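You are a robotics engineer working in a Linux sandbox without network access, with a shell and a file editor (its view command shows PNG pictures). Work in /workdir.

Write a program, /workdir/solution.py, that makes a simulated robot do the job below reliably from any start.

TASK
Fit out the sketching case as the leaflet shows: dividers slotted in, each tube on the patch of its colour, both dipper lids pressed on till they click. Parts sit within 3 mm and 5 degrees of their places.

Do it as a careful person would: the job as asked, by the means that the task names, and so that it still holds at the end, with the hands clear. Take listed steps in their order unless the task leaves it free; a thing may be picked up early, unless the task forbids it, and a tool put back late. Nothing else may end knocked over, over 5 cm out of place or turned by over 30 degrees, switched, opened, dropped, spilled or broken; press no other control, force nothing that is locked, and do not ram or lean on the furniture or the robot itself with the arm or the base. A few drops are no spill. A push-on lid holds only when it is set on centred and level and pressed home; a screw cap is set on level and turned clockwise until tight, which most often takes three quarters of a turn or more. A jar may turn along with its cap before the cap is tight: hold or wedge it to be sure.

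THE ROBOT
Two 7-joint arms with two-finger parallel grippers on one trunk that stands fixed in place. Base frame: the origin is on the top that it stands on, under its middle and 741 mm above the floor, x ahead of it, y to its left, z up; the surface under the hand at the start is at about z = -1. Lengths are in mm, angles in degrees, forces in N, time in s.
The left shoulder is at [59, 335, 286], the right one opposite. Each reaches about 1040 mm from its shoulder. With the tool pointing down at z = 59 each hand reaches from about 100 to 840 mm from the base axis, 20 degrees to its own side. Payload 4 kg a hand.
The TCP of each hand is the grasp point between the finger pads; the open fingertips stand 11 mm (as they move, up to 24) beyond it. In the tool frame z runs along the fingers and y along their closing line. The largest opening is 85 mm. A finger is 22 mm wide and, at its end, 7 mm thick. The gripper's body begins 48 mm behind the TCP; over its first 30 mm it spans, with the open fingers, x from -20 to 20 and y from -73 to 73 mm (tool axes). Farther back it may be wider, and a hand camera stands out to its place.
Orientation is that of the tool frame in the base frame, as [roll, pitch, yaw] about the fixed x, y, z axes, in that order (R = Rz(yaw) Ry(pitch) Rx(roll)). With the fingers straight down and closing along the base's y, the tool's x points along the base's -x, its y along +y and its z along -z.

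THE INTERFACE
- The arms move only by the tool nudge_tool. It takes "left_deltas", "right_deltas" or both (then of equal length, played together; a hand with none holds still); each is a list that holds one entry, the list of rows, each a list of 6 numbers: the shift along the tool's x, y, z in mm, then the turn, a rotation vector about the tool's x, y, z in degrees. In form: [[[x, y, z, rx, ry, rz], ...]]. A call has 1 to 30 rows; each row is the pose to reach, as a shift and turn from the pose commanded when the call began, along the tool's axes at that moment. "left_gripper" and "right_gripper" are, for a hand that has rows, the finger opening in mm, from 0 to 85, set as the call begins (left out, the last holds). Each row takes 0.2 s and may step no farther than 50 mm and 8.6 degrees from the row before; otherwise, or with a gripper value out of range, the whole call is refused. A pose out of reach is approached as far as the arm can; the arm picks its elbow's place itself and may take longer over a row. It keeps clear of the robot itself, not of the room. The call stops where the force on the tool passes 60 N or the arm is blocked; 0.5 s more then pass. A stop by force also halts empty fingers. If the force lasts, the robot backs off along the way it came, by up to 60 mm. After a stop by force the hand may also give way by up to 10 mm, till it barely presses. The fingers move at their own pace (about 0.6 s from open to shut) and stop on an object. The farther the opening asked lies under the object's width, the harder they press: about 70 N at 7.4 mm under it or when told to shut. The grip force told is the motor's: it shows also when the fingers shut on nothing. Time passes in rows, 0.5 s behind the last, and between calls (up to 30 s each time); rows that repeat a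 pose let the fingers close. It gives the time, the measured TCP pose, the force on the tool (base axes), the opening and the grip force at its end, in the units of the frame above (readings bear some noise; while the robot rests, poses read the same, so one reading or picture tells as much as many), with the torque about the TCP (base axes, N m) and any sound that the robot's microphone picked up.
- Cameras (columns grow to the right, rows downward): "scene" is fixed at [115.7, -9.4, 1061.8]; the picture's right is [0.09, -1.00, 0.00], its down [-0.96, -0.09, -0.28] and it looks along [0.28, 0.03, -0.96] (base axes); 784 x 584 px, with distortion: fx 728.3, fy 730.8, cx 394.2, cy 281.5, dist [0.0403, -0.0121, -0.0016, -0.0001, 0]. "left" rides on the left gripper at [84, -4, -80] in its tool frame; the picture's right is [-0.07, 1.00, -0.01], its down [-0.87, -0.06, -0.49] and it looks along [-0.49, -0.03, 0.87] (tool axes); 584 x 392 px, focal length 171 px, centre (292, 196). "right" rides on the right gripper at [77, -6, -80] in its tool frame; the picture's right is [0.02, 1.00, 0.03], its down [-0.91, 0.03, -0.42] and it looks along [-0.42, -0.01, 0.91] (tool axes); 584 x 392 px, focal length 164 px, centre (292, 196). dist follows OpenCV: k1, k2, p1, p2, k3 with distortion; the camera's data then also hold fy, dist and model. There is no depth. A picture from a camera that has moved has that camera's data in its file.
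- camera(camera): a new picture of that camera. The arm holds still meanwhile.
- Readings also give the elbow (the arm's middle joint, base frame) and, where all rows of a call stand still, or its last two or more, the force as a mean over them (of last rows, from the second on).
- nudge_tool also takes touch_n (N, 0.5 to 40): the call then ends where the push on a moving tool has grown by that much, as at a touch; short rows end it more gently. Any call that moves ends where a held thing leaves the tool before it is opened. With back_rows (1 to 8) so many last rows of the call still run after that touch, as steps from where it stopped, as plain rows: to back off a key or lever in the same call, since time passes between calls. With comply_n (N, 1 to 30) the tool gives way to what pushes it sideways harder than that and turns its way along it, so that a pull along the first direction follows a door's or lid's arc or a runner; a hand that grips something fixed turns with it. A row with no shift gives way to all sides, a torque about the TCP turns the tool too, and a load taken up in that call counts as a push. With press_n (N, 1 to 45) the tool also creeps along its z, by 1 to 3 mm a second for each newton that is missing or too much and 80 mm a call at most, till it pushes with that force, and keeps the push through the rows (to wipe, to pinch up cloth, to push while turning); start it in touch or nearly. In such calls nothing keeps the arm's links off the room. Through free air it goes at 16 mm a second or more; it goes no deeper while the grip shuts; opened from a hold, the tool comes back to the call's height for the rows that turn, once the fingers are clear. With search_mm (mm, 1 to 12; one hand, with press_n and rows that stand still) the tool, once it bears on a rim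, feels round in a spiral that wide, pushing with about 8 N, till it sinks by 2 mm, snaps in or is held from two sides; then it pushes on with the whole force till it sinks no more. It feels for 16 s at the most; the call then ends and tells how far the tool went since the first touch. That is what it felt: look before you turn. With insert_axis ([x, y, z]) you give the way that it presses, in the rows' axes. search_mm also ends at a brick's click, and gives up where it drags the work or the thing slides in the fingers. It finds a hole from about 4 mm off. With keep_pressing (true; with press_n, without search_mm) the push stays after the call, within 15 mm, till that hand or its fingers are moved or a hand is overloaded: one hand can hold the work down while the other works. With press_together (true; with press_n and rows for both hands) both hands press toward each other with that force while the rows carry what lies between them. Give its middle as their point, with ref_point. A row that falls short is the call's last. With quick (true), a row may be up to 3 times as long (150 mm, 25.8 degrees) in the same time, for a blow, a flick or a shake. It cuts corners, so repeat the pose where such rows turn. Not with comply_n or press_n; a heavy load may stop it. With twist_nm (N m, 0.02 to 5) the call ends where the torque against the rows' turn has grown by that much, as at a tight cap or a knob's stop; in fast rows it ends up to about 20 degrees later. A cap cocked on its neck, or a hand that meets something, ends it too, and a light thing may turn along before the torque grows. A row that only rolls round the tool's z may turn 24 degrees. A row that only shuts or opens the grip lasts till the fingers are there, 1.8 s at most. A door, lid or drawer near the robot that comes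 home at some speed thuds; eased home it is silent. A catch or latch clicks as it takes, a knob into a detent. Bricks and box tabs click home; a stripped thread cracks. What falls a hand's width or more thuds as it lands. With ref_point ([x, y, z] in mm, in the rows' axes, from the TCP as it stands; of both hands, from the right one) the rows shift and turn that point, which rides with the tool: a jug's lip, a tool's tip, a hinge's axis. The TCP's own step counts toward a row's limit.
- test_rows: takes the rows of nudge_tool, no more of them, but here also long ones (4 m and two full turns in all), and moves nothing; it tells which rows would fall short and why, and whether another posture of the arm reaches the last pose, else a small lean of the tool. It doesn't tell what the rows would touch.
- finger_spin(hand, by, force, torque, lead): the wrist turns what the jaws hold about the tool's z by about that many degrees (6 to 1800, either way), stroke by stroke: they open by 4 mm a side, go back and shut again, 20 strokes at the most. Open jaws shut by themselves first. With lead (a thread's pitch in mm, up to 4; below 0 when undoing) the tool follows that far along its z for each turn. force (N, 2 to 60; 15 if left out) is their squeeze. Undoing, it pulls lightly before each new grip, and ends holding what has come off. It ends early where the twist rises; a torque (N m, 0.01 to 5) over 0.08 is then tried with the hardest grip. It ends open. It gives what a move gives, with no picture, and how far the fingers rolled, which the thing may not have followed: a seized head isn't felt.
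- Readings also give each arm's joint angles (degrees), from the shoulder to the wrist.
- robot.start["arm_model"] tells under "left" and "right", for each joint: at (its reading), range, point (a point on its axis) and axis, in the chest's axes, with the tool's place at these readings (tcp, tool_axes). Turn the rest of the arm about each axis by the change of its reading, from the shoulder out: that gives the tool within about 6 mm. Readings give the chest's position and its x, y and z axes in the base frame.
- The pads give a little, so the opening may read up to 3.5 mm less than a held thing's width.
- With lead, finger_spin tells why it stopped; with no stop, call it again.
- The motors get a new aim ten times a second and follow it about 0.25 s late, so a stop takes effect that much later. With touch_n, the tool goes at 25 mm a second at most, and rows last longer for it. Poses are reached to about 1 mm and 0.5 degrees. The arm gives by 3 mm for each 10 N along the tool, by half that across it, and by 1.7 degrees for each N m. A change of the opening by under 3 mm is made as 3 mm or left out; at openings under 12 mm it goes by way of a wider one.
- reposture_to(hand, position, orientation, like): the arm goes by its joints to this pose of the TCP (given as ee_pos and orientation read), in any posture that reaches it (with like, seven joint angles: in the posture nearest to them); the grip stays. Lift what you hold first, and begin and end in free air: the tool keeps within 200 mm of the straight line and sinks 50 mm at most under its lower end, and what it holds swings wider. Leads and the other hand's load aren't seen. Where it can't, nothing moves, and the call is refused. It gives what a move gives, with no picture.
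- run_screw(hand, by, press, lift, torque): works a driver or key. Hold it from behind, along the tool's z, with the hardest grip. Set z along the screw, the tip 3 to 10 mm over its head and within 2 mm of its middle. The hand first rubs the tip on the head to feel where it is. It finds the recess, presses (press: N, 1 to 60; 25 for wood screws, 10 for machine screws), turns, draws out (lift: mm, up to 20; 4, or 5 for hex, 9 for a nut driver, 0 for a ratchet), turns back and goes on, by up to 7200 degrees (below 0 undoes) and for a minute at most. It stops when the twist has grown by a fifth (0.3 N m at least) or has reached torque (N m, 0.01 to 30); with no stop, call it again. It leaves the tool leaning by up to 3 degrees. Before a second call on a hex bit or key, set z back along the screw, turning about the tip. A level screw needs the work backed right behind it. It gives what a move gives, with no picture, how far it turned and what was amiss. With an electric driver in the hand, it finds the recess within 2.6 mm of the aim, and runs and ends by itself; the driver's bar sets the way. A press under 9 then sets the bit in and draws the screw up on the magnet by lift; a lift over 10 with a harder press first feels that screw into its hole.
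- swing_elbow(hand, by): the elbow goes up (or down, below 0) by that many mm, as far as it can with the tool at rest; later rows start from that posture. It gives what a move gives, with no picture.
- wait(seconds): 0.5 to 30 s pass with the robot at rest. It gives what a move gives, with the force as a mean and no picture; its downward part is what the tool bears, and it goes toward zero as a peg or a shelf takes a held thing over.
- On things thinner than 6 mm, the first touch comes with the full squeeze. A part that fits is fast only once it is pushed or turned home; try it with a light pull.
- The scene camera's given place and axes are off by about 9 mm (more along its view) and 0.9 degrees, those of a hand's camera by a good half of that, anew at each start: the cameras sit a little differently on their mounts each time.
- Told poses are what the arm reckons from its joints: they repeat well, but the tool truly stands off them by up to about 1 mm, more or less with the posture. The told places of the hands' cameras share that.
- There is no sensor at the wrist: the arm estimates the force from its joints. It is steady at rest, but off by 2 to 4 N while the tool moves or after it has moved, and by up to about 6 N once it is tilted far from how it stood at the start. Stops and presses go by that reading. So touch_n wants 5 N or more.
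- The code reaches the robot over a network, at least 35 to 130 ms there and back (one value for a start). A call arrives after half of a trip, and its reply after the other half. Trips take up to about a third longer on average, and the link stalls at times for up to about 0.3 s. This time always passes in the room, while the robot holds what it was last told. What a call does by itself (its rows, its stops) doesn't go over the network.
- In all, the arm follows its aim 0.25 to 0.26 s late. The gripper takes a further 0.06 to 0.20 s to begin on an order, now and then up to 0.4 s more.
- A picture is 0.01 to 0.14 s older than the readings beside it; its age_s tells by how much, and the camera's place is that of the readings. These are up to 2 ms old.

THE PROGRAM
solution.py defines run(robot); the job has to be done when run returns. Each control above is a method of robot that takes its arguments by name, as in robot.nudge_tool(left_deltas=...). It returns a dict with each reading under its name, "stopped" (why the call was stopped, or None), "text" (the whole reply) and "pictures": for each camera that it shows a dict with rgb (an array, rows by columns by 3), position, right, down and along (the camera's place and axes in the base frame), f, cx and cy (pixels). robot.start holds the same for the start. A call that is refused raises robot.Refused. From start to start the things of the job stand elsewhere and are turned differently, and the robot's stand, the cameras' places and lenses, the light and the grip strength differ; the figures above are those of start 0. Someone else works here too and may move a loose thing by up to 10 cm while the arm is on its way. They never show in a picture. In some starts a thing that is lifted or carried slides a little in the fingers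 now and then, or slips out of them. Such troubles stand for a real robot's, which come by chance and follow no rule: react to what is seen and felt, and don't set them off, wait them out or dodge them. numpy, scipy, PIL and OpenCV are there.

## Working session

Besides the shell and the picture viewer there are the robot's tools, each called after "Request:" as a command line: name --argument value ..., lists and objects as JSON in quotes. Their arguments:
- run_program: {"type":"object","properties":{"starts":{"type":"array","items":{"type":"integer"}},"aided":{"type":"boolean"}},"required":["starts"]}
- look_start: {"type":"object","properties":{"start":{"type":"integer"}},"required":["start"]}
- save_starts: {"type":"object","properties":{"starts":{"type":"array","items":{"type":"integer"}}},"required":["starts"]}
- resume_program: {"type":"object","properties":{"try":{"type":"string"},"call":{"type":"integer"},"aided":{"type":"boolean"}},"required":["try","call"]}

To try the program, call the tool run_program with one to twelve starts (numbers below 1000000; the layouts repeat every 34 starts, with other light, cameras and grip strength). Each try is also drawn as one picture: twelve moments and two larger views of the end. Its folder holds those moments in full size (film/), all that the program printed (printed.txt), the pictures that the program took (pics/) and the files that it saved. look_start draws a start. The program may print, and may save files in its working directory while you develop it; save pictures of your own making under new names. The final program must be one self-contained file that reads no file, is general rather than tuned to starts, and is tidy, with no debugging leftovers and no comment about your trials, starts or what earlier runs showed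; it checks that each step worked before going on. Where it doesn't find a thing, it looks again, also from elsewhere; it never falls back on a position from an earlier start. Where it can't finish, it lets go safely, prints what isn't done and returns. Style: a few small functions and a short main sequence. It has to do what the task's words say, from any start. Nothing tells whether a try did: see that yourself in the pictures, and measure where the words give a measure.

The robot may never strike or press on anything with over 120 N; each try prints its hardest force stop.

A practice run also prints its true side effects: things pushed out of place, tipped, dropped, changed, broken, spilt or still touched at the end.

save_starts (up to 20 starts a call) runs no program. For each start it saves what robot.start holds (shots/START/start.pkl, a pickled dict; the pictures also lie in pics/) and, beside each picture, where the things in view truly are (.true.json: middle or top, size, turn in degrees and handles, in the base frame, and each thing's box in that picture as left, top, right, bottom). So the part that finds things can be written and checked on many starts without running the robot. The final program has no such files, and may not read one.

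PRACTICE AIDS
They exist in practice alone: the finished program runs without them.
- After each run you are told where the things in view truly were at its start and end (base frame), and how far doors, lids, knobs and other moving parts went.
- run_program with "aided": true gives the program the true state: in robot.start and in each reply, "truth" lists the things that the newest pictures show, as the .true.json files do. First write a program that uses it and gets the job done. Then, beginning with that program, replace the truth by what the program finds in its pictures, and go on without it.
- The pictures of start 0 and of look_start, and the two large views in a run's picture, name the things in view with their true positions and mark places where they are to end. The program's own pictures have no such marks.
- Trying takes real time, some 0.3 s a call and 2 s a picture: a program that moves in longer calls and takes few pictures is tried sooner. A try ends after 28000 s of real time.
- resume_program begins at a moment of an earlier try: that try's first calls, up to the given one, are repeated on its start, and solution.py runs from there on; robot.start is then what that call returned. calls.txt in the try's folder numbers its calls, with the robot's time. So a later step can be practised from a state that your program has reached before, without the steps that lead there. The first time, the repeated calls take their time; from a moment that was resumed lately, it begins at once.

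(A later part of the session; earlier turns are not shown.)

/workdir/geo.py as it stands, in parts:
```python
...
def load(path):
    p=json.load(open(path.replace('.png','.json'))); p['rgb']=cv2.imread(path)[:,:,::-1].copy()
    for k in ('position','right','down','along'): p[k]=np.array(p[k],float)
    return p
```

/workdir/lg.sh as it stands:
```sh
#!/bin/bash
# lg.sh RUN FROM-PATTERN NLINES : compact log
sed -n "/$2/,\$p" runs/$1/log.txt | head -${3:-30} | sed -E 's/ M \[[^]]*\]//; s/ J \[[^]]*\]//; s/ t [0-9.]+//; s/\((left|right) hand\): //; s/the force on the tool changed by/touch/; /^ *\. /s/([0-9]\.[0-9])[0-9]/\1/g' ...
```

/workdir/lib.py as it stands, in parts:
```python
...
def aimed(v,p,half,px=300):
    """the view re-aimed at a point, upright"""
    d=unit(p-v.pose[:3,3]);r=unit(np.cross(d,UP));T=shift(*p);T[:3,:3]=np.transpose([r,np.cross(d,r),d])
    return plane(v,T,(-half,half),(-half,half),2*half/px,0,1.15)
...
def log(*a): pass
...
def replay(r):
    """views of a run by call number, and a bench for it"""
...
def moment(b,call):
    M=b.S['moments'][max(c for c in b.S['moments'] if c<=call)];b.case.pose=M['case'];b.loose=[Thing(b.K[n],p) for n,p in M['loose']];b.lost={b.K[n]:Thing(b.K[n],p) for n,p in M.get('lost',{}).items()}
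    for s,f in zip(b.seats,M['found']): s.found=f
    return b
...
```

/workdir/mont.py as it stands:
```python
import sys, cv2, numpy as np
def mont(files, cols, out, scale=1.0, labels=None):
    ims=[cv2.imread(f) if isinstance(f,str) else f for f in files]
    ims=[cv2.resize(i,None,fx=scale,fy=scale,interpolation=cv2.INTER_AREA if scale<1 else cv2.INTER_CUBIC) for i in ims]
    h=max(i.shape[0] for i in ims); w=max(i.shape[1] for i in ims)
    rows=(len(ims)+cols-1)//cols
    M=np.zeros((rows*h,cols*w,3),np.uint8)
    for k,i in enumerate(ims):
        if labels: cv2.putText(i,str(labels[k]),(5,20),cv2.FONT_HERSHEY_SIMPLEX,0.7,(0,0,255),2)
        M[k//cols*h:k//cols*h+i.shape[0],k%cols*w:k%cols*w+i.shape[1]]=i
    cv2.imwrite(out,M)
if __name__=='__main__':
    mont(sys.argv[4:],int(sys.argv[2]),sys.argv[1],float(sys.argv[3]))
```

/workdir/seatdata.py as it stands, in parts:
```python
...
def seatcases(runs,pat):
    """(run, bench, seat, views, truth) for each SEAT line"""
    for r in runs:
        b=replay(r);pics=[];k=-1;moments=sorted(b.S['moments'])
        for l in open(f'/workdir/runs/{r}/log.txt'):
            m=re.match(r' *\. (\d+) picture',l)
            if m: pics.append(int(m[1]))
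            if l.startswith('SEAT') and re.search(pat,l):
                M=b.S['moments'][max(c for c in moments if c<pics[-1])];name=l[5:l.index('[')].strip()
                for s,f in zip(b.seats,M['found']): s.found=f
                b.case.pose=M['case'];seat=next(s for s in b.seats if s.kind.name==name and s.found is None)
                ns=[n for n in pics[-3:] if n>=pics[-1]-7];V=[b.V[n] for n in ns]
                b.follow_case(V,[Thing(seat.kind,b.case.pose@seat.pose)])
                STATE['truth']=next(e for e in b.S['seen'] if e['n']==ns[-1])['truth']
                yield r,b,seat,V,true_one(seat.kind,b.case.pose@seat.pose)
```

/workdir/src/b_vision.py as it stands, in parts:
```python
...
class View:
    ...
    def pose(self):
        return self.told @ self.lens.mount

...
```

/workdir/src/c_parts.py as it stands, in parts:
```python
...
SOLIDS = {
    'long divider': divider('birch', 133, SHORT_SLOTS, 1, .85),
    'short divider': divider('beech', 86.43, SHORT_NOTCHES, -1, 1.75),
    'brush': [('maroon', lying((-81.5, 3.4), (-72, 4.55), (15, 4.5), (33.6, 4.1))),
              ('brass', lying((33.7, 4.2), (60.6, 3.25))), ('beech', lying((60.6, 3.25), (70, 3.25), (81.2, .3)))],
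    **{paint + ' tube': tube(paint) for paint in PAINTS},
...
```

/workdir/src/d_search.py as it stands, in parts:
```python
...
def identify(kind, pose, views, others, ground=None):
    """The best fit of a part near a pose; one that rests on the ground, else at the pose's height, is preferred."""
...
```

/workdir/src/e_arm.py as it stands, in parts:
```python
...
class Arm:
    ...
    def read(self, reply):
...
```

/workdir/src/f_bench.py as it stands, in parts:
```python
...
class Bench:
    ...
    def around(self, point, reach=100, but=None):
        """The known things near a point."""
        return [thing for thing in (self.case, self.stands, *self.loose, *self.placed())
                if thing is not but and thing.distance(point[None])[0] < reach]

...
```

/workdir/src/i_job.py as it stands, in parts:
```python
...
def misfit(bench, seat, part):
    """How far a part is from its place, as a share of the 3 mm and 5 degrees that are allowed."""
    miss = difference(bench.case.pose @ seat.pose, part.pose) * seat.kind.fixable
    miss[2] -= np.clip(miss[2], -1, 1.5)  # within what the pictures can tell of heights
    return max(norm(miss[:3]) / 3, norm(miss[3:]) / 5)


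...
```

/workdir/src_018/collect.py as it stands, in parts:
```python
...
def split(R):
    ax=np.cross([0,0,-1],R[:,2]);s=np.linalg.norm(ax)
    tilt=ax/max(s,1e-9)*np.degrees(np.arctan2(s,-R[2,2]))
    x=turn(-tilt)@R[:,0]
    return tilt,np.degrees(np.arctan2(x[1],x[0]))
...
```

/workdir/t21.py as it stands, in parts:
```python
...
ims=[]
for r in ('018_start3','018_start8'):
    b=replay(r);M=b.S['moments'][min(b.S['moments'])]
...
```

Request:
run_program --starts '[1,3,15,26]' --aided true

```text
start 1: the program ran to its end; ended at 5032 s after 2436 calls; force stops 0; side effects: none; picture: runs/019_start1/film.png
truly, at the start (base frame, mm): long divider middle [469.0, 241.0, 20.0], turned 7.0 degrees; long divider middle [465.0, 276.0, 20.0], turned -173.0 degrees; short divider middle [460.0, 315.0, 20.0], turned -173.0 degrees; short divider middle [456.0, 353.0, 20.0], turned -173.0 degrees; short divider middle [451.0, 391.0, 20.0], turned -173.0 degrees; short divider middle [447.0, 429.0, 20.0], turned 7.0 degrees; yellow gouache tube middle [469.0, -233.0, 13.0], turned 171.0 degrees; red gouache tube middle [408.0, -250.0, 13.0], turned -172.0 degrees; blue gouache tube middle [269.0, -134.0, 3.0], turned 15.0 degrees; green gouache tube middle [288.0, -261.0, 9.0], turned -32.0 degrees; white gouache tube middle [585.0, -250.0, 13.0], turned 121.0 degrees; water dipper middle [448.0, -102.0, 17.0], turned 93.0 degrees; travel brush middle [310.0, 342.0, 15.0], turned 97.0 degrees; water dipper middle [597.0, -168.0, 17.0], turned -2.0 degrees; travel brush middle [261.0, 337.0, 15.0], turned 97.0 degrees; round sponge middle [340.0, -157.0, 14.0]
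truly, at the end (base frame, mm): long divider middle [577.0, -95.0, 26.0], turned -109.0 degrees; long divider middle [649.0, -145.0, 47.0], turned 39.0 degrees; short divider middle [583.0, -17.0, 39.0], turned 163.0 degrees; short divider middle [563.0, -65.0, 28.0], turned 168.0 degrees; short divider middle [477.0, 322.0, 3.0], turned 134.0 degrees; short divider middle [545.0, -109.0, 32.0], turned 158.0 degrees; yellow gouache tube middle [509.0, -155.0, 26.0], turned 87.0 degrees; red gouache tube middle [625.0, -133.0, 30.0], turned 66.0 degrees; blue gouache tube middle [623.0, -96.0, 29.0], turned 100.0 degrees; green gouache tube middle [674.0, -81.0, 30.0], turned 37.0 degrees; white gouache tube middle [694.0, -61.0, 30.0], turned 42.0 degrees; water dipper middle [589.0, -155.0, 33.0], turned 23.0 degrees; travel brush middle [488.0, -125.0, 28.0], turned -8.0 degrees; water dipper middle [653.0, -224.0, 17.0], turned -18.0 degrees; travel brush middle [439.0, -42.0, 31.0], turned -37.0 degrees; round sponge middle [466.0, -101.0, 30.0]
short divider: dropped on purpose
short divider: dropped on purpose
short divider: neither hand can take it
white tube: dropped on purpose
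dipper: dropped on purpose
dipper: dropped on purpose
dipper: dropped on purpose
dipper: the fingers met something
dipper: it is no longer there
dipper: it is nowhere to be seen
dipper: it is nowhere to be seen
soap: it is no longer there
soap: the fingers met something
soap: the fingers met something
soap: the fingers met something
soap: the fingers met something
soap: the fingers met something
soap: the fingers met something
soap: the fingers met something
tape: the case is not where it was
tape: it is nowhere to be seen
sponge: dropped on purpose
sponge: dropped on purpose
sponge: the case is not where it was
sponge: dropped on purpose
sponge: it is not in the fingers
sponge: the fingers met something
sponge: dropped on purpose
sponge: dropped on purpose
brush: the case is not where it was
brush: dropped on purpose
brush: the case is not where it was
brush: the case is not where it was
brush: the fingers met something
brush: the fingers met something
brush: the case is not where it was
brush: the fingers met something
brush: dropped on purpose
brush: it is nowhere to be seen
Not done: ['short divider', 'dipper', 'dipper', 'lid', 'lid', 'soap', 'tape', 'sponge', 'brush', 'brush']

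start 3: the program ran to its end; ended at 2212 s after 1202 calls; force stops 0; side effects: none; picture: runs/019_start3/film.png
truly, at the start (base frame, mm): long divider middle [455.0, 259.0, 26.0], turned 6.0 degrees; long divider middle [451.0, 296.0, 26.0], turned -174.0 degrees; short divider middle [447.0, 336.0, 26.0], turned 6.0 degrees; short divider middle [442.0, 376.0, 26.0], turned -174.0 degrees; short divider middle [438.0, 416.0, 26.0], turned 6.0 degrees; short divider middle [433.0, 456.0, 26.0], turned -174.0 degrees; yellow gouache tube middle [471.0, -255.0, 20.0], turned 6.0 degrees; red gouache tube middle [282.0, -254.0, 20.0], turned -77.0 degrees; blue gouache tube middle [524.0, -250.0, 20.0], turned 23.0 degrees; green gouache tube middle [629.0, -240.0, 20.0], turned -6.0 degrees; white gouache tube middle [398.0, -264.0, 20.0], turned 6.0 degrees; water dipper middle [348.0, -174.0, 23.0], turned -24.0 degrees; travel brush middle [289.0, 366.0, 21.0], turned 96.0 degrees; water dipper middle [572.0, -145.0, 23.0], turned 80.0 degrees; travel brush middle [239.0, 360.0, 21.0], turned 96.0 degrees; round sponge middle [461.0, -148.0, 21.0]
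truly, at the end (base frame, mm): long divider middle [447.0, 81.0, 25.0], turned -84.0 degrees; long divider middle [393.0, 75.0, 25.0], turned 96.0 degrees; short divider middle [481.0, 4.0, 25.0], turned 6.0 degrees; short divider middle [475.0, 58.0, 25.0], turned 7.0 degrees; short divider middle [469.0, 110.0, 25.0], turned 6.0 degrees; short divider middle [463.0, 163.0, 25.0], turned 7.0 degrees; yellow gouache tube middle [490.0, 194.0, 25.0], turned -82.0 degrees; red gouache tube middle [495.0, 142.0, 25.0], turned -83.0 degrees; blue gouache tube middle [502.0, 89.0, 25.0], turned -85.0 degrees; green gouache tube middle [508.0, 34.0, 25.0], turned -81.0 degrees; white gouache tube middle [515.0, -20.0, 25.0], turned -82.0 degrees; water dipper middle [414.0, 135.0, 29.0], turned 20.0 degrees; travel brush middle [373.0, 73.0, 33.0], turned -84.0 degrees; water dipper middle [407.0, 185.0, 29.0], turned 167.0 degrees; travel brush middle [352.0, 70.0, 33.0], turned -84.0 degrees; round sponge middle [419.0, 77.0, 26.0]
long divider: dropped on purpose
blue tube: it is no longer there
dipper: dropped on purpose
lid: dropped on purpose
lid: dropped on purpose
lid: dropped on purpose
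soap: dropped on purpose
brush: dropped on purpose
Not done: []

start 15: the program ran to its end; ended at 2480 s after 1649 calls; force stops 0; side effects: none; picture: runs/019_start15/film.png
truly, at the start (base frame, mm): long divider middle [391.0, 187.0, 23.0], turned 0.0 degrees; long divider middle [391.0, 225.0, 23.0], turned -180.0 degrees; short divider middle [391.0, 267.0, 23.0], turned 0.0 degrees; short divider middle [391.0, 308.0, 23.0], turned -180.0 degrees; short divider middle [391.0, 348.0, 23.0], turned -180.0 degrees; short divider middle [390.0, 389.0, 23.0], turned -180.0 degrees; yellow gouache tube middle [437.0, -328.0, 16.0], turned 84.0 degrees; red gouache tube middle [339.0, -317.0, 16.0], turned 20.0 degrees; blue gouache tube middle [177.0, -226.0, 16.0], turned 33.0 degrees; green gouache tube middle [207.0, -310.0, 16.0], turned -30.0 degrees; white gouache tube middle [283.0, -358.0, 16.0], turned 179.0 degrees; water dipper middle [184.0, -117.0, 19.0], turned 44.0 degrees; travel brush middle [235.0, 314.0, 17.0], turned 90.0 degrees; water dipper middle [398.0, -209.0, 19.0], turned -79.0 degrees; round sponge middle [503.0, -173.0, 17.0]; low-tack tape roll middle [555.0, -298.0, 9.0], turned -159.0 degrees
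truly, at the end (base frame, mm): long divider middle [362.0, 9.0, 21.0], turned 90.0 degrees; long divider middle [306.0, 8.0, 21.0], turned -90.0 degrees; short divider middle [388.0, -74.0, 21.0], turned 0.0 degrees; short divider middle [388.0, -19.0, 21.0], turned 0.0 degrees; short divider middle [387.0, 35.0, 21.0], turned 0.0 degrees; short divider middle [387.0, 91.0, 21.0], turned 0.0 degrees; yellow gouache tube middle [419.0, 117.0, 22.0], turned -91.0 degrees; red gouache tube middle [418.0, 63.0, 22.0], turned -86.0 degrees; blue gouache tube middle [177.0, -226.0, 16.0], turned 33.0 degrees; green gouache tube middle [419.0, -45.0, 22.0], turned -90.0 degrees; white gouache tube middle [419.0, -103.0, 22.0], turned -89.0 degrees; water dipper middle [335.0, 118.0, 25.0], turned -16.0 degrees; travel brush middle [287.0, 9.0, 29.0], turned -90.0 degrees; water dipper middle [335.0, 64.0, 25.0], turned -46.0 degrees; travel brush middle [265.0, 8.0, 29.0], turned -90.0 degrees; round sponge middle [334.0, 8.0, 23.0]
white tube: it does not sit as it should
white tube: it is no longer there
white tube: neither hand can take it
blue tube: the arm has no free way there
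blue tube: the arm has no free way there
blue tube: stopped (left hand): the arm was blocked (upper ar
blue tube: the arm has no free way there
blue tube: the arm has no free way there
blue tube: the arm has no free way there
blue tube: the arm has no free way there
blue tube: stopped (left hand): the arm was blocked; the comm
Not done: ['white tube', 'blue tube']

start 26: the program ran to its end; ended at 1399 s after 850 calls; force stops 0; side effects: none; picture: runs/019_start26/film.png
truly, at the start (base frame, mm): long divider middle [538.0, 211.0, 25.0], turned 3.0 degrees; long divider middle [536.0, 248.0, 25.0], turned -177.0 degrees; short divider middle [535.0, 288.0, 25.0], turned -177.0 degrees; short divider middle [533.0, 328.0, 25.0], turned -177.0 degrees; short divider middle [531.0, 367.0, 25.0], turned -177.0 degrees; short divider middle [545.0, 407.0, 25.0], turned -177.0 degrees; yellow gouache tube middle [512.0, -227.0, 18.0], turned -27.0 degrees; red gouache tube middle [572.0, -304.0, 18.0], turned -44.0 degrees; blue gouache tube middle [310.0, -305.0, 7.0], turned -178.0 degrees; green gouache tube middle [427.0, -316.0, 18.0], turned 120.0 degrees; white gouache tube middle [654.0, -270.0, 18.0], turned 1.0 degrees; water dipper middle [695.0, -282.0, 22.0], turned -69.0 degrees; travel brush middle [381.0, 328.0, 20.0], turned 93.0 degrees; water dipper middle [673.0, 16.0, 22.0], turned -156.0 degrees; travel brush middle [331.0, 326.0, 20.0], turned 93.0 degrees; round sponge middle [420.0, -231.0, 19.0]
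truly, at the end (base frame, mm): long divider middle [517.0, 36.0, 23.0], turned 92.0 degrees; long divider middle [463.0, 33.0, 23.0], turned -88.0 degrees; short divider middle [545.0, -42.0, 23.0], turned 3.0 degrees; short divider middle [542.0, 11.0, 23.0], turned 3.0 degrees; short divider middle [541.0, 63.0, 23.0], turned 2.0 degrees; short divider middle [538.0, 116.0, 23.0], turned 2.0 degrees; yellow gouache tube middle [568.0, 145.0, 24.0], turned -89.0 degrees; red gouache tube middle [569.0, 92.0, 24.0], turned -87.0 degrees; blue gouache tube middle [573.0, 38.0, 17.0], turned 91.0 degrees; green gouache tube middle [574.0, -16.0, 24.0], turned -86.0 degrees; white gouache tube middle [577.0, -66.0, 24.0], turned -88.0 degrees; water dipper middle [487.0, 87.0, 28.0], turned -53.0 degrees; travel brush middle [444.0, 34.0, 31.0], turned -88.0 degrees; water dipper middle [485.0, 140.0, 28.0], turned 157.0 degrees; travel brush middle [423.0, 33.0, 31.0], turned -88.0 degrees; round sponge middle [490.0, 34.0, 25.0]
green tube: stopped in row 4 (right hand): the held thing left
blue tube: stopped (left hand): the held thing left the tool;
tape: stopped (right hand): the held thing left the tool
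Not done: []
```

```bash
cd /workdir && grep -v '^ *\. ' runs/019_start26/log.txt | sed -n '/==== green/,/==== red/p' | cut -c1-190; python3 - <<'E'
import json,glob,collections
C=collections.defaultdict(list)
for f in glob.glob('/workdir/shots/*/pics/*scene.true.json'):
    d=json.load(open(f));d=d if isinstance(d,list) else d['things']
    for t in d: C[t['name'].split()[-1]].append(t.get('tilt') or 0)
for k,v in C.items(): print(k,len(v),sorted(v)[-6:])
print([t for t in d if 'tube' in t['name']][0])
E
```

```text
==== green tube call 269 cpu 87.07
plan right 15.52 41.82 tilt 1.57
seen green tube [-104.4 -346.9 3.6] yaw -153.3 tilt [-4.9 7.2] support 0.75 moved [-0. -0.26 0.69 2.72 -0.17 0.43] [0.75 0.78] last 0.8 3
gripped green tube 0.58 31.6
TROUBLE green tube stopped in row 4 (right hand): the held thing left the tool; the commanded pose is now the measured one
hold [-0.41 0. 0.01 0. 0.03 0.01] 0.01 slid [-4.78 0.03 -1.44 0. 3.66 -0.07] 0.15 w -3.02 0.0
truehold green tube [-2.32 -0.08 57.32] tilt 7 8.87
==== retry call 285 cpu 89.36
changes [0.53 0.39 0.33 0.48 0.29 0.57] -1
examined [ -65. -345. 20.] [291, 293, 295, 297] green tube [ -75.5 -336. -7.3] yaw 21.9 tilt [-13. 23.1] support 0.21 true [-30. -14. 13.] tilt 7
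examined [ 41.5 -339. -6. ] [300, 302, 304, 306] green tube [ 39.9 -342.5 1.4] yaw 42.5 tilt [-117.1 124.4] support 0.00 true [-145. -13. 5.] tilt 7
examined [ -99.5 -354. 20. ] [309, 311, 313, 315] green tube [-105.5 -348.9 3.2] yaw -156.2 tilt [-3.8 7.5] support 0.71 true [-1. -0. 3.] tilt 7
plan right 24.12 44.77 tilt 0.58
seen green tube [-105.2 -348.9 3.3] yaw -156.2 tilt [-2.9 8.3] support 0.71 moved [-0.21 0.14 0.13 -1.13 -0.38 -0.04] [0.71 0.77] last 0.8 3
gripped green tube 0.83 37.3
hold [ 0.43 0.32 -0.51 0.06 0.84 -0.28] 0.53 slid [ 0.59 0.3 -0.83 0.07 0.68 -0.26] 0.53 w 0.83 37.1
truehold green tube [-1.58 -0.37 -2.83] tilt 7 8.83
case [-0.23 -0.12 -0.16 0.01 0. 0. ] support 0.63
hold [-0.46 -0.42 -0.33 0.03 0.17 -0.43] 0.54 slid [-0.46 -0.43 -0.33 -0.05 0.22 -0.43] 0.54 w 0.43 35.9
truehold green tube [-0.44 -1.1 -3.09] tilt 21 27.74
case [-0.01 0.29 0.06 0. 0. 0.01] support 0.62
hold [ 0.16 0.43 -0.08 0.05 -0.05 -0.23] 0.57 slid [ 0.2 0.43 -0.16 0.05 -0.12 -0.23] 0.57 w 0.43 35.9
truehold green tube [-0.64 -0.36 -3.24] tilt 22 28.36
down green tube [ -1.84 0.21 20.05 0.01 -19.73 -0.16] short 0.52
case [ 0.09 -0.03 0.18 0.01 -0. 0.03] support 0.61
SEAT green tube [-0.23 0.56 0.22 0.12 0.1 4.08] support 0.51 [0.51 0.54]
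trueseat green tube [ 0.85 -0.89 2.88] yaw 5.47 tilt 7
case [ 0.16 -0.13 -0.08 -0. 0. -0.02] support 0.62
SEAT green tube [-1.21 -0.52 0.73 0.05 0.15 0.04] support 0.52 [0.52 0.54]
trueseat green tube [-0.31 -1.69 3.12] yaw 1.49 tilt 7
==== blue tube call 356 cpu 147.65
plan right 65.54 30.77 tilt 23.62
plan left 37.69 31.82 tilt 6.31
seen blue tube [-220.8 -330.6 -9. ] yaw -91.7 tilt [-8.9 2.3] support 0.76 moved [ 0.12 0.02 -0.31 -8.3 -1.79 0.19] [0.76 0.84] last 0.81 3
gripped blue tube 0.43 32.9
hold [ 0.03 0.02 0.06 0. 0.32 -0. ] 0.47 slid [-0.18 0.04 0.8 0.01 2.4 0.02] 0.51 w 0.43 32.7
truehold blue tube [ 0.88 1.4 -3.44] tilt 7 9.15
TROUBLE blue tube stopped (left hand): the held thing left the tool; the commanded pose is now the measured one
hold [ 0. 0. -0. -0. 0. 0.] 0.0 slid [ 7.08 -0.01 -11.46 -0. -12.12 -0. ] 0.03 w -3.17 0.2
truehold blue tube [ -9.41 -28.11 62.66] tilt 161 9.63
==== retry call 376 cpu 153.29
changes [0.18 0.2 0.55 0.67 0.68 0.99] -1
examined [-161. -306. -6.] [382, 384, 386, 388] blue tube [-157.7 -307.9 2.9] yaw -61.3 tilt [-10.3 2.3] support 0.75 true [ 0. -2. -4.] tilt 161
plan right 16.94 41.82 tilt 6.83
seen blue tube [-158.2 -307.8 3.5] yaw -61.1 tilt [-7.8 -4. ] support 0.76 moved [-0.23 -0.44 0.58 6.64 -0.76 0.15] [0.76 0.81] last 0.8 3
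gripped blue tube 0.58 30.5
hold [ 0.05 -0.16 -0.45 -0.01 0.45 0.25] 0.69 slid [ 0.04 -0.14 -0.2 0.02 1.05 0.26] 0.71 w 0.58 29.9
truehold blue tube [-1.95 -0.16 3.9 ] tilt 161 8.81
case [-0.12 -0.18 -0.14 0.01 -0.01 0.01] support 0.65
hold [-0.53 -0.19 -0.06 -0.03 0.36 0.61] 0.75 slid [-0.54 -0.2 0.11 0.06 0.73 0.62] 0.76 w 0.18 28.8
truehold blue tube [-1.85 -0.81 4.51] tilt 149 19.95
case [ 0.07 0.43 -0. -0. -0. -0.01] support 0.59
hold [ 0.07 0.16 0.25 -0.01 0.08 0.14] 0.73 slid [ 0.05 0.14 0.45 -0.01 0.37 0.15] 0.73 w 0.18 28.4
truehold blue tube [-2.21 -0.56 4.14] tilt 149 20.0
down blue tube [ -0.83 -0.23 10.67 0.09 -11.92 0.19] short 0.3
case [ 0.13 -0.06 0.1 -0.02 0. -0.01] support 0.58
SEAT blue tube [-0.81 -0.57 0.49 0.05 0.07 -2.55] support 0.55 [0.55 0.59]
trueseat blue tube [ 0.98 -0.74 -4.14] yaw -1.5 tilt 161
==== red tube call 416 cpu 182.48
divider 324 [2, 2, 2, 2, 2, 6]
tube 270 [27, 29, 29, 31, 33, 33]
dipper 108 [0, 0, 0, 25, 25, 28]
brush 107 [1, 1, 2, 2, 3, 3]
sponge 54 [0, 0, 0, 0, 0, 0]
roll 1 [21]
{'name': 'yellow gouache tube', 'centre': [287.0, -294.0, 23.0], 'size': [35.0, 92.0, 25.0], 'yaw': 1.0, 'tilt': 7, 'foot_top_z': [8.0, 39.0], 'box': [333, 434, 387, 505]}
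```

```bash
cd /workdir && python3 - <<'E'
from lib import *
b=replay('019_start26')
H=[e for e in b.S['seen'] if e['held'] and e['held'][0] in('blue tube','green tube','red tube')]
print([(e['n'],e['held'][0][:3]) for e in H])
ims=[]
for n in (368,399,395,364,411,412):
    e=min(b.S['seen'],key=lambda e:abs(e['n']-n));t=[t for t in e['truth'] if 'blue' in t['name']][0]
    ims.append(aimed(b.V[e['n']],np.array(t['centre']),58,380));print(e['n'],t['tilt'])
mont(ims,3,'v/s.png')
E
```

```text
[(285, 'gre'), (329, 'gre'), (332, 'gre'), (334, 'gre'), (374, 'blu'), (376, 'blu'), (403, 'blu'), (406, 'blu'), (408, 'blu'), (433, 'red'), (436, 'red'), (438, 'red')]
367 7
396 161
394 161
364 7
412 161
412 161
```

View /workdir/v/s.png

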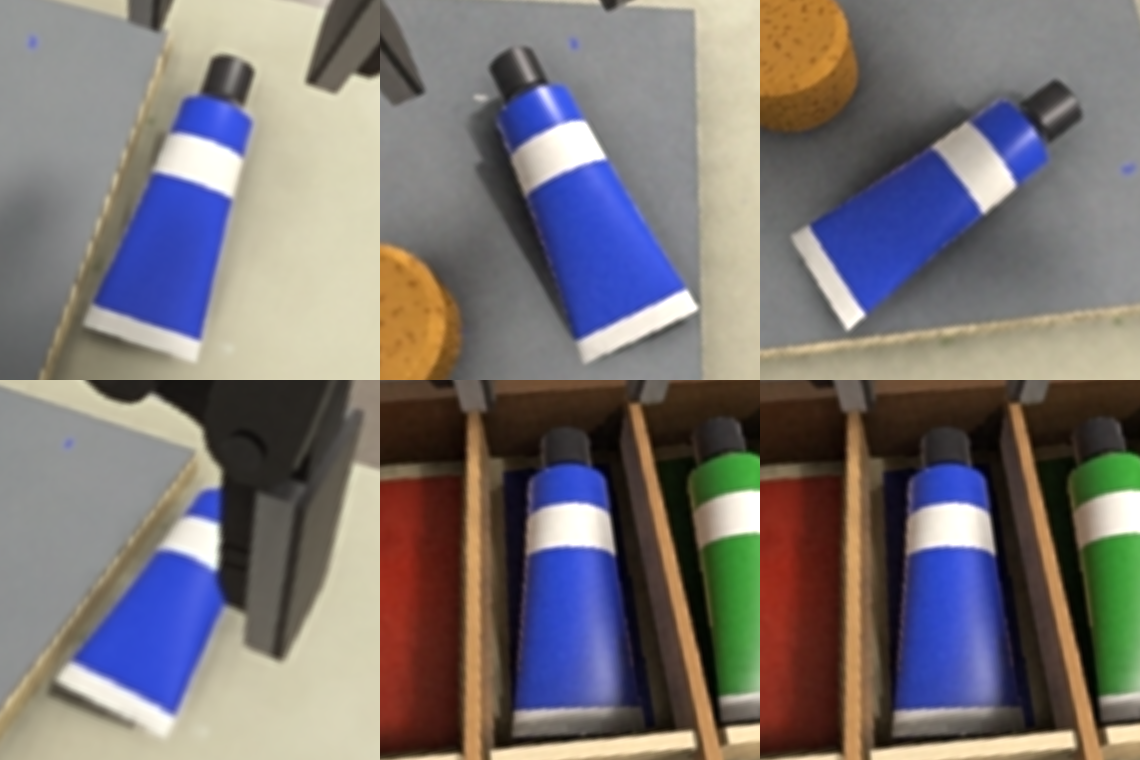

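```bash
cd /workdir && grep -v '^ *\. ' runs/019_start15/log.txt | sed -n '/==== white/,/==== red/p' | grep -v -E '^(hold|truehold|case)' | cut -c1-230 | head -48
```

```text
==== white tube call 258 cpu 86.24
plan right 30.41 42.7 tilt 12.95
seen white tube [ -81.4 -365.1 3.4] yaw -92.9 tilt [-7.6 -7.9] support 0.70 moved [-0.18 -0.52 0.42 9.19 2.08 0.05] [0.6 0.7] last 0.73 3
gripped white tube -0.2 17.1
down white tube [ -2.46 -0.21 12.23 -0.12 -14.77 -0.37] short -0.52
SEAT white tube [ 0.72 2.36 0.69 -0.02 0.03 2.11] support 0.24 [0.24 0.24]
trueseat white tube [1.63 2.7 3.99] yaw 1.53 tilt 7
SEAT white tube [-0.55 -2.67 1.84 25.69 2.22 -0.38] support 0.33 [0.23 0.33]
trueseat white tube [ 0.63 -2.36 4.23] yaw 0.52 tilt 7
TROUBLE white tube it does not sit as it should
==== retry call 303 cpu 93.23
plan right 114.69 21.1 tilt 7.16
seen white tube [ 50.9 -115. 3.3] yaw 2.9 tilt [-0.1 -9.5] support 0.22 moved [ -5.42 -5.88 -4.8 -25.87 -3.14 3.48] [0.22 0.21] last 0.15 3
TROUBLE white tube it is no longer there
==== retry call 313 cpu 101.44
changes [0.82 0.08 0.8 0.14 0.95 0.29] -2
examined [ -87.5 -361.5 -6. ] [319, 321, 323] white tube [ -91. -374.9 -3.8] yaw 89.6 tilt [-159.8 -6.1] support 0.15 true [146. 265. 17.] tilt 7
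examined [ -68. -372. 33.] [326, 328, 330, 332] white tube [ -75.3 -387.7 15.9] yaw 86.8 tilt [-131.4 -5.3] support 0.18 true [130. 277. -3.] tilt 7
examined [ 55. -108. 20.] [335, 337, 339, 341] white tube [ 54.7 -100.7 34.6] yaw -22.6 tilt [ 75. -15.2] support 0.20 true [ 2. -11. -21.] tilt 7
examined [ 55.6 -111.74 10.63] [344, 346, 348, 350] white tube [ 55.5 -112.9 11.4] yaw 2.0 tilt [35.2 -2.8] support 0.19 true [1. 1. 2.] tilt 7
found white tube [ 220.2 -115.9 4.4] yaw 89.0 tilt [ 1.2 -59.3] support 0.31
 not white tube [224.1 80.4 -12.2] yaw 93.4 tilt [ 8.5 25.1] support 0.24
 not white tube [321.7 -40.1 -9.1] yaw -103.6 tilt [-8.8 3.6] support 0.11
TROUBLE white tube neither hand can take it
==== retry call 385 cpu 157.59
==== green tube call 385 cpu 157.59
plan right 60.21 31.1 tilt 24.14
plan left 24.14 42.64 tilt 6.99
seen green tube [-156.8 -317.8 3. ] yaw 60.0 tilt [ 2.3 -10.8] support 0.67 moved [-0.12 0.68 -0.7 -1.16 0.32 -0.02] [0.6 0.67] last 0.69 3
gripped green tube 0.75 17.0
down green tube [ -1.69 0.23 14.13 0.1 -16.23 -0.26] short 0.52
SEAT green tube [-0.74 0.72 0.52 -0.08 0.12 0.68] support 0.49 [0.49 0.49]
trueseat green tube [1.08 0.91 4.19] yaw -0.42 tilt 7
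==== blue tube call 415 cpu 164.82
plan right 60.42 32.34 tilt 18.13
plan left 27.74 42.05 tilt 6.13
seen blue tube [-185.3 -233.3 3.4] yaw 123.9 tilt [7.9 3.7] support 0.78 moved [ 0.43 -0.11 0.2 4.57 -0.45 0.04] [0.78 0.82] last 0.83 3
refused
refused
refused
refused
refused
refused
refused
refused
refused
refused
refused
```

```bash
cd /workdir && ./lg.sh 019_start15 'down white' 32 150; python3 - <<'E'
from lib import *
ims=[]
for r in ('019_start15','018_start1','018_start8'):
    b=replay(r);L=open(f'runs/{r}/log.txt').read();i=L.index('SEAT white');ns=[int(x) for x in re.findall(r'\. (\d+) picture',L[:i])[-3:]];moment(b,ns[0])
    s=[s for s in b.seats if s.kind.name=='white tube'][0]
    ims+=[aimed(b.V[n],(b.case.pose@s.pose)[:3,3],58,300) for n in ns]
mont(ims,3,'v/s.png')
E
```

```text
down white tube [ -2.46 -0.21 12.23 -0.12 -14.77 -0.37] short -0.52
 . 283 r [ 75.1 -105.0 49.3] az 176.6 [-11.7 -0.1] F [ 1.2 2.4 -0.8] w 30.5 0.0  
 . 284 r [ 75.7 -104.7 85.0] az 176.6 [-11.7 -0.1] F [1. 1. 0.1] w 30.5 0.0  
 . 285 picture
 . 286 r [ 92.6 -176.4 94.9] az 176.6 [-0. 0.] F [ 0.5 1. -2.2] w 30.5 0.1  
 . 287 picture
 . 288 r [ 99.8 -45.9 94.7] az 176.7 [-0.1 0.0] F [ 3.2 1.3 -1.7] w 30.5 0.0  
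 . 289 picture
case [ 0.05 -0.01 0. 0. 0.01 -0.03] support 0.65
SEAT white tube [ 0.72 2.36 0.69 -0.02 0.03 2.11] support 0.24 [0.24 0.24]
trueseat white tube [1.63 2.7 3.99] yaw 1.53 tilt 7
 . 290 r [100. -46.3 95.1] az 176.6 [ 0. -0.] F [ 3.3 1.4 -1.6] w 12.5 0.0  
 . 291 r [ 70.7 -106.5 86.2] az -178.0 [ 0. -3.] F [ 1.8 0.1 -1.3] w 12.5 0.2  
 . 292 r [ 70.4 -106.3 50.5] az -178.0 [-0.1 -3.0] F [ 1.1 0. -0.3] w 12.5 0.2  
 . 293 r [ 72.0 -105.7 45.6] az -177.7 [ 0.1 -2.6] F [1. 0.5 0.6] w 12.8 0.1 stopped in row 6 touch  
 . 294 r [ 71.8 -105.9 45.3] az -177.6 [ 0.2 -2.7] F [1.6 0.7 4.9] w 12.5 0.0  
 . 295 r [ 71.9 -106.9 45.4] az -179.9 [ 0.3 -2.9] F [1.5 2.1 4.9] w 12.8 0.7  
 . 296 r [ 71.6 -109.6 45.1] az -179.9 [ 0.2 -2.6] F [1.4 1.7 5.8] w 12.8 0.8  
 . 297 r [ 70.7 -110.6 45.8] az -179.9 [-0.4 -2.3] F [1.9 0.8 1.4] w 12.8 0.3  
 . 298 r [ 71.4 -110.3 84.5] az -179.9 [-0.4 -2.3] F [1.3 0.5 0.1] w 12.5 0.1  
 . 299 picture
 . 300 r [ 96.3 -43.8 94.4] az 179.9 [0. 0.2] F [ 0.9 0.6 -0.7] w 12.5 0.1  
 . 301 picture
 . 302 r [ 96.3 -174.2 94.8] az 179.9 [0.1 0.1] F [ 1.9 0.2 -2.2] w 12.5 0.0  
 . 303 picture
case [-0.04 0.07 -0.09 0. 0.01 0.01] support 0.67
SEAT white tube [-0.55 -2.67 1.84 25.69 2.22 -0.38] support 0.33 [0.23 0.33]
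trueseat white tube [ 0.63 -2.36 4.23] yaw 0.52 tilt 7
TROUBLE white tube it does not sit as it should
==== retry call 303 cpu 93.23
 . 304 r [ -0.1 -500.4 340.0] az -0.1 [0.1 0.1] F [ 0.7 1.8 -0.5] w 12.5 0.1  
 . 305 picture
```

View /workdir/v/s.png

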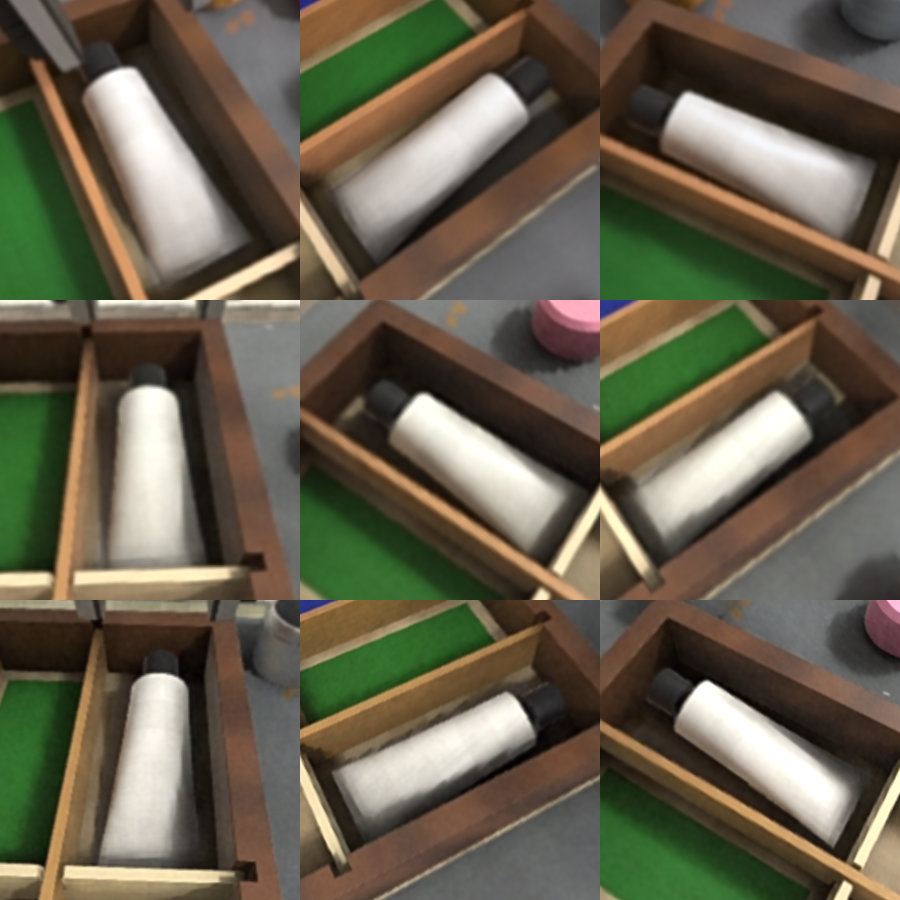

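```bash
cd /workdir && cat > t28.py <<'E'
import re,glob,sys,numpy as np
np.set_printoptions(suppress=True,precision=1,linewidth=200)
vec=lambda s,k=0:np.array(re.findall(r'\[([^]]*)\]',s)[k].split(),float)
rows=[]
for f in sorted(glob.glob('runs/%s*/log.txt'%sys.argv[1])):
    L=open(f).read().split('\n');S=[i for i,l in enumerate(L) if l.startswith(('SEAT','====','TROUBLE'))]
    for i,j in zip(S,S[1:]):
        if L[i][:4]==L[j][:4]=='SEAT' and 'lid' not in L[i]:
            T=[l for l in L[i:j] if re.match(r' *\. \d+ ',l)];k=next(n for n,l in enumerate(T) if 'picture' in l);P=np.array([vec(l)[:2] for l in T[k-6:k-1]])
            a,b=vec(L[i]),vec(L[j]);rows.append((L[i].split('[')[0][5:],a,b))
            if len(sys.argv)>2: print(f[5:16],L[i].split('[')[0][5:12],a[[0,1,5]],'->',b[[0,1,5]],*(P[1:]-P[0]))
for n in sorted({r[0].split()[-1] for r in rows}):
    R=[r for r in rows if n in r[0]];print(n,len(R),'before',np.sort([np.hypot(*r[1][:2]) for r in R])[[0,len(R)//2,-1]],'after',np.sort([np.hypot(*r[2][:2]) for r in R])[::-1][:12])
E
python3 t28.py '01[789]' v | tail -32
```

```text
018_start3/ green t [-2.7  0.8  1.1] -> [-0.1 -0.1 -2.4] [0.4 0.3] [ 1.5 -0.1] [ 3.5 -0.8] [ 3.6 -1.2]
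018_start3/ red tub [-2.1 -0.9 -2. ] -> [0.4 1.3 0.9] [0. 0.] [1.3 0.7] [1.6 1.5] [2.4 2. ]
018_start3/ yellow  [-1.6 -1.3 -0.2] -> [0.7 1.  1.6] [-0.  -0.2] [1.6 0.2] [2.4 1.4] [2.5 2.8]
018_start3/ dipper  [ 0.1  0.6 -0. ] -> [-0.3 -0.1  0. ] [-0.  -0.1] [ 0.1 -0.1] [-0.2 -0.5] [-0.4 -0.8]
018_start3/ sponge  [-0.5  1.1  0. ] -> [ 0.2  0.3 -0. ] [-0.  -0.3] [ 0.1 -0.6] [ 0.2 -1.2] [ 0.7 -0.8]
018_start5/ green t [-1.3 -1.2  1.3] -> [0.5 1.5 0.3] [-0.2 -0.2] [1.  0.3] [1.7 0.7] [2.3 1.6]
018_start5/ green t [0.5 1.5 0.3] -> [-2.   0.6  0.5] [-0.  -0.2] [-0.5 -1. ] [-0.5 -1.7] [-0.4 -1.3]
018_start5/ green t [-2.   0.6  0.5] -> [ 0.6 -0.4  0.7] [-0.1  0. ] [1.6 0.2] [ 2.3 -0.4] [ 2.9 -1.1]
018_start8/ white t [-0.2 -2.3 -0.9] -> [-1.3  4.8  0.8] [ 0.3 -0.1] [0.1 1.4] [0.2 2.4] [0.1 2.3]
018_start8/ white t [-1.3  4.8  0.8] -> [-1.  -1.2 -1.2] [ 0.5 -0.2] [ 1.  -3.6] [ 0.8 -5.1] [ 1.3 -5.6]
018_start8/ blue tu [-0.3  2.1  1.6] -> [0.5 0.5 0.4] [0. 0.] [ 0.3 -2.4] [ 0.7 -2.2] [ 0.7 -2.3]
018_start8/ red tub [-0.8  1.7  1.1] -> [ 0.2 -3.4 -1.9] [ 0.2 -0. ] [ 0.8 -0.6] [ 0.6 -1.4] [ 0.9 -2.7]
018_start8/ red tub [ 0.2 -3.4 -1.9] -> [-0.   0.2  0.4] [0.  0.1] [0.1 2.6] [-0.2  3.2] [-0.1  4.1]
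018_start8/ sponge  [ 2.5 -1.8  0. ] -> [ 1.2 -1.3 -0. ] [-0.1  0.2] [-1.7  1.5] [-2.7  1.4] [-2.7  1.6]
018_start8/ sponge  [ 1.2 -1.3 -0. ] -> [ 0.5 -0.6  0. ] [ 0.7 -0.2] [-0.6  0.6] [-1.4  0.9] [-2.2  2.2]
018_start8/ brush  [1.6 0.3 0.3] -> [0.6 0.3 0.2] [0. 0.] [-0.1  0.1] [-0.2  0.1] [-0.4  0.9]
019_start1/ white t [-0.1  1.8  1.3] -> [-0.8 -0.1 -0.8] [ 0.4 -0. ] [-0.3 -1.5] [ 0.4 -1.7] [ 0.2 -2.4]
019_start1/ white t [-0.8 -0.1 -0.8] -> [-0.3 -0.9  0.7] [ 0.2 -0. ] [ 0.2 -0. ] [0.9 0.4] [1.2 1. ]
019_start1/ blue tu [-2.5 -0.3 -2.4] -> [-0.5 -0.3  0.3] [0.  0.1] [2.9 0.4] [2.8 0.2] [2.9 0.5]
019_start1/ yellow  [-2.5  0.6  2.6] -> [-0.5  1.1  0.2] [ 0.3 -0.1] [ 1.8 -0.2] [ 2.2 -0.9] [ 2.7 -2.3]
019_start15 short d [-2.4 -0.8  0.1] -> [ 1.2 -0.8  0.1] [0. 0.] [0.2 0.4] [1.1 0.1] [4.5 1.3]
019_start15 white t [0.7 2.4 2.1] -> [-0.6 -2.7 -0.4] [-0.2 -0.2] [-0.1 -1.2] [-0.4 -3.9] [-1.3 -4.9]
019_start15 red tub [-1.8  0.6 -2.4] -> [-1.   0.3  2.3] [0.1 0. ] [1.5 0.3] [1.6 0.2] [2.  0.5]
019_start15 yellow  [-2.6  1.   3.9] -> [-0.1 -0.7  3.7] [ 0.2 -0.2] [ 2.5 -1.7] [ 2.5 -1.8] [ 2.3 -2.1]
019_start15 yellow  [-0.1 -0.7  3.7] -> [ 0.5 -0.9  0.2] [ 0.3 -0.1] [-0.2  0.4] [0.4 0. ] [ 0.7 -0.1]
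019_start26 white t [ 2.1 -1.4 -1.6] -> [ 0.1  1.2 -0.6] [-0.1 -0.1] [-2.1  1.5] [-2.1  2.1] [-2.3  2.8]
019_start26 green t [-0.2  0.6  4.1] -> [-1.2 -0.5  0. ] [0.  0.2] [ 0.5 -1.3] [-0.4 -1.2] [-0.4 -1.8]
019_start26 yellow  [-1.4  1.5 -3.2] -> [-0.1  0.2 -0.1] [-0.2  0. ] [ 0.9 -0.6] [ 1.6 -0.9] [ 1.8 -1.1]
019_start3/ white t [-1.4  2.2  0.6] -> [-0.4 -0.5  0.1] [-0.4 -0.1] [ 1.1 -1.1] [ 1.4 -1.5] [ 1.7 -2.3]
019_start3/ green t [-4.  -1.7  0.6] -> [-0.6  0.  -0.2] [ 0.3 -0. ] [3.8 1.3] [4.1 1.8] [4.2 1.8]
019_start3/ yellow  [-3.2  1.9  5.4] -> [ 1.2 -1.9  0.8] [ 0.3 -0.4] [ 2.1 -1.1] [ 3.8 -2.5] [ 4.  -3.6]
019_start3/ yellow  [ 1.2 -1.9  0.8] -> [-0.7 -0.2  2.4] [ 0.7 -0.5] [-0.6  0.5] [-1.3  2.4] [-2.2  2.1]Traceback (most recent call last):
  File "/workdir/t28.py", line 11, in <module>
    if len(sys.argv)>2: print(f[5:16],L[i].split('[')[0][5:12],a[[0,1,5]],'->',b[[0,1,5]],*(P[1:]-P[0]))
                                                                                                  ~^^^
IndexError: index 0 is out of bounds for axis 0 with size 0
```

```bash
cd /workdir && cat > t29.py <<'E'
from lib import *
from multiprocessing import Pool
def one(r):
    b=replay(r);L=open(f'runs/{r}/log.txt').read();out=[]
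    for m in re.finditer(r'==== (.*) call (\d+)',L):
        name,c=m[1],int(m[2])
        if name in('retry','end'): continue
        moment(b,c);s=next(s for s in b.seats if s.found is None and s.kind.name==name)
        V=[b.V[n] for n in b.N if n<=c][-3:] if 0 else [b.V[n] for n in [n for n in b.N if n<=c][-3:]]
        pose=b.case.pose@s.pose;p=identify(s.kind,pose,V,b.around(pose[:3,3]));out.append((name,p.support,misfit(b,s,p)))
    return out,[(m[1],float(m[2])) for m in re.finditer(r'SEAT (.*?) \[.*support ([\d.]+)',L)]
R=Pool(2).map(one,['018_start1','018_start3','018_start8','018_start12','019_start26','019_start15'])
E=sum((r[0] for r in R),[]);F=sum((r[1] for r in R),[])
for n in SOLIDS: print(n,'empty',[(round(float(s),2),round(float(m),1)) for k,s,m in sorted(E,key=lambda e:-e[1]) if k==n][:4],'filled',sorted(s for k,s in F if k==n)[:4])
E
python3 t29.py; grep -n -E 'blocked|no free' runs/019_start15/log.txt | grep -v '^[0-9]*: *\. ' | cut -c1-260; ./lg.sh 019_start15 'seen blue' 400 200 | grep -v refused | head -8; grep -B12 -m1 'seen blue' runs/019_start15/log.txt | grep ' l t' | cut -c1-200
```

```text
long divider empty [(0.38, 3.0), (0.36, 1.8), (0.25, 2.7), (0.25, 1.7)] filled [0.62, 0.63, 0.65, 0.66]
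short divider empty [(0.1, 6.6), (0.08, 2.9), (0.07, 2.7), (0.07, 3.8)] filled [0.57, 0.57, 0.58, 0.6]
brush empty [(0.0, 2.0), (0.0, 1.1), (0.0, 1.0), (0.0, 0.7)] filled [0.34, 0.45, 0.46, 0.48]
yellow tube empty [(0.09, 1.0), (0.09, 1.9), (0.09, 1.6), (0.08, 1.7)] filled [0.43, 0.45, 0.45, 0.45]
red tube empty [(0.2, 2.3), (0.15, 2.5), (0.14, 2.8), (0.13, 2.4)] filled [0.49, 0.49, 0.5, 0.51]
blue tube empty [(0.18, 2.4), (0.16, 2.4), (0.16, 2.5), (0.14, 2.3)] filled [0.51, 0.52, 0.54, 0.55]
green tube empty [(0.17, 4.3), (0.16, 2.6), (0.15, 2.1), (0.14, 2.3)] filled [0.45, 0.47, 0.48, 0.49]
white tube empty [(0.06, 1.8), (0.04, 1.9), (0.01, 4.9), (0.01, 1.8)] filled [0.24, 0.24, 0.27, 0.33]
soap empty [(0.0, 0.0), (0.0, 1.3), (0.0, 0.0), (0.0, 0.0)] filled [0.66, 0.68, 0.69, 0.69]
tape empty [(0.0, 1.1), (0.0, 0.9), (0.0, 1.7), (0.0, 1.0)] filled [0.77, 0.78, 0.8, 0.81]
sponge empty [(0.12, 1.8), (0.12, 4.0), (0.12, 3.6), (0.11, 3.2)] filled [0.67, 0.69, 0.74, 0.74]
lid empty [(0.31, 1.4), (0.31, 4.6), (0.31, 2.4), (0.3, 1.8)] filled [0.46, 0.46, 0.46, 0.5]
dipper empty [(0.12, 1.9), (0.11, 2.3), (0.09, 1.0), (0.09, 2.2)] filled [0.72, 0.74, 0.74, 0.74]
766:TROUBLE blue tube the arm has no free way there
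902:TROUBLE blue tube the arm has no free way there
906:TROUBLE blue tube stopped (left hand): the arm was blocked (upper arm on something outside); the commanded pose is now the measured one
1045:TROUBLE blue tube the arm has no free way there
1183:TROUBLE blue tube the arm has no free way there
1321:TROUBLE blue tube the arm has no free way there
1457:TROUBLE blue tube the arm has no free way there
1461:TROUBLE blue tube stopped (left hand): the arm was blocked; the commanded pose is now the measured one
seen blue tube [-185.3 -233.3 3.4] yaw 123.9 tilt [7.9 3.7] support 0.78 moved [ 0.43 -0.11 0.2 4.57 -0.45 0.04] [0.78 0.82] last 0.83 3
 . 427 l [-188.6 -199.8 149.7] az -55.5 [2.5 3.3] F [-0.5 1.8 -1. ] w 42.8 0.0  
 . 428 l [-189.3 -209.2 170.0] az -56.9 [-3.0 5.2] F [-0.1 1.8 -2.5] w 42.8 0.0  
 . 429 l [-198.8 -214.7 171.3] az -56.1 [ 1.1 -0.6] F [-0.5 0.8 -0.3] w 42.8 0.2  
 . 430 l [ -0.7 60.1 170.1] az -44.8 [-0.1 -0.1] F [-0.6 -1.1 -0.3] w 42.8 0.1  
 . 431 l [ -0.3 60.1 170.0] az -42.1 [-0.0 -0.0] F [-1.8 -0.3 -0.9] w 42.8 0.0  
 . 432 l [ -0.4 59.9 170.1] az -47.5 [-0.0 -0.0] F [-1.7 1. -1.9] w 42.8 0.1  
 . 433 l [-189.2 -209.8 169.9] az -56.9 [-3.0 4.9] F [ 0.1 1.3 -1.8] w 42.8 0.1  
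 . 417 l t 806.4 [ 0.38 324.98 340.25] az -0.21 [ 0.1 -0.1] F [0.8 0.3 0.1] M [-0.09 -0.04 -0.19] w 34.8 0.0 J [-30 -1 -28 100 0 81 1]  
 . 420 l t 813.7 [ 0.48 324.98 340.15] az -0.21 [ 0.2 -0.1] F [0.8 0.5 0.1] M [-0.1 -0.05 -0.18] w 42.8 0.0 J [-30 -1 -28 100 0 81 1]  
 . 421 l t 819.0 [-152.76 -165.03 89.85] az -57.01 [0.22 0.03] F [-0.6 1.1 -0.4] M [-0.16 -0.25 0.03] w 42.8 0.1 J [ 72 40 -1 90 1 50 -17]  
 . 423 l t 821.4 [-266.99 -211.41 105.15] az -57.01 [-2.93 5.25] F [-1.9 2. -0.7] M [-0.22 -0.37 -0.12] w 42.8 0.0 J [100 42 29 87 -30 56 -4]  
 . 425 l t 823.6 [-189.48 -209.37 79.75] az -57.11 [-3.06 5.28] F [-0.8 1.7 0.7] M [-0.28 -0.25 -0.12] w 42.8 0.0 J [ 74 43 -2 85 -6 50 -14]  
```

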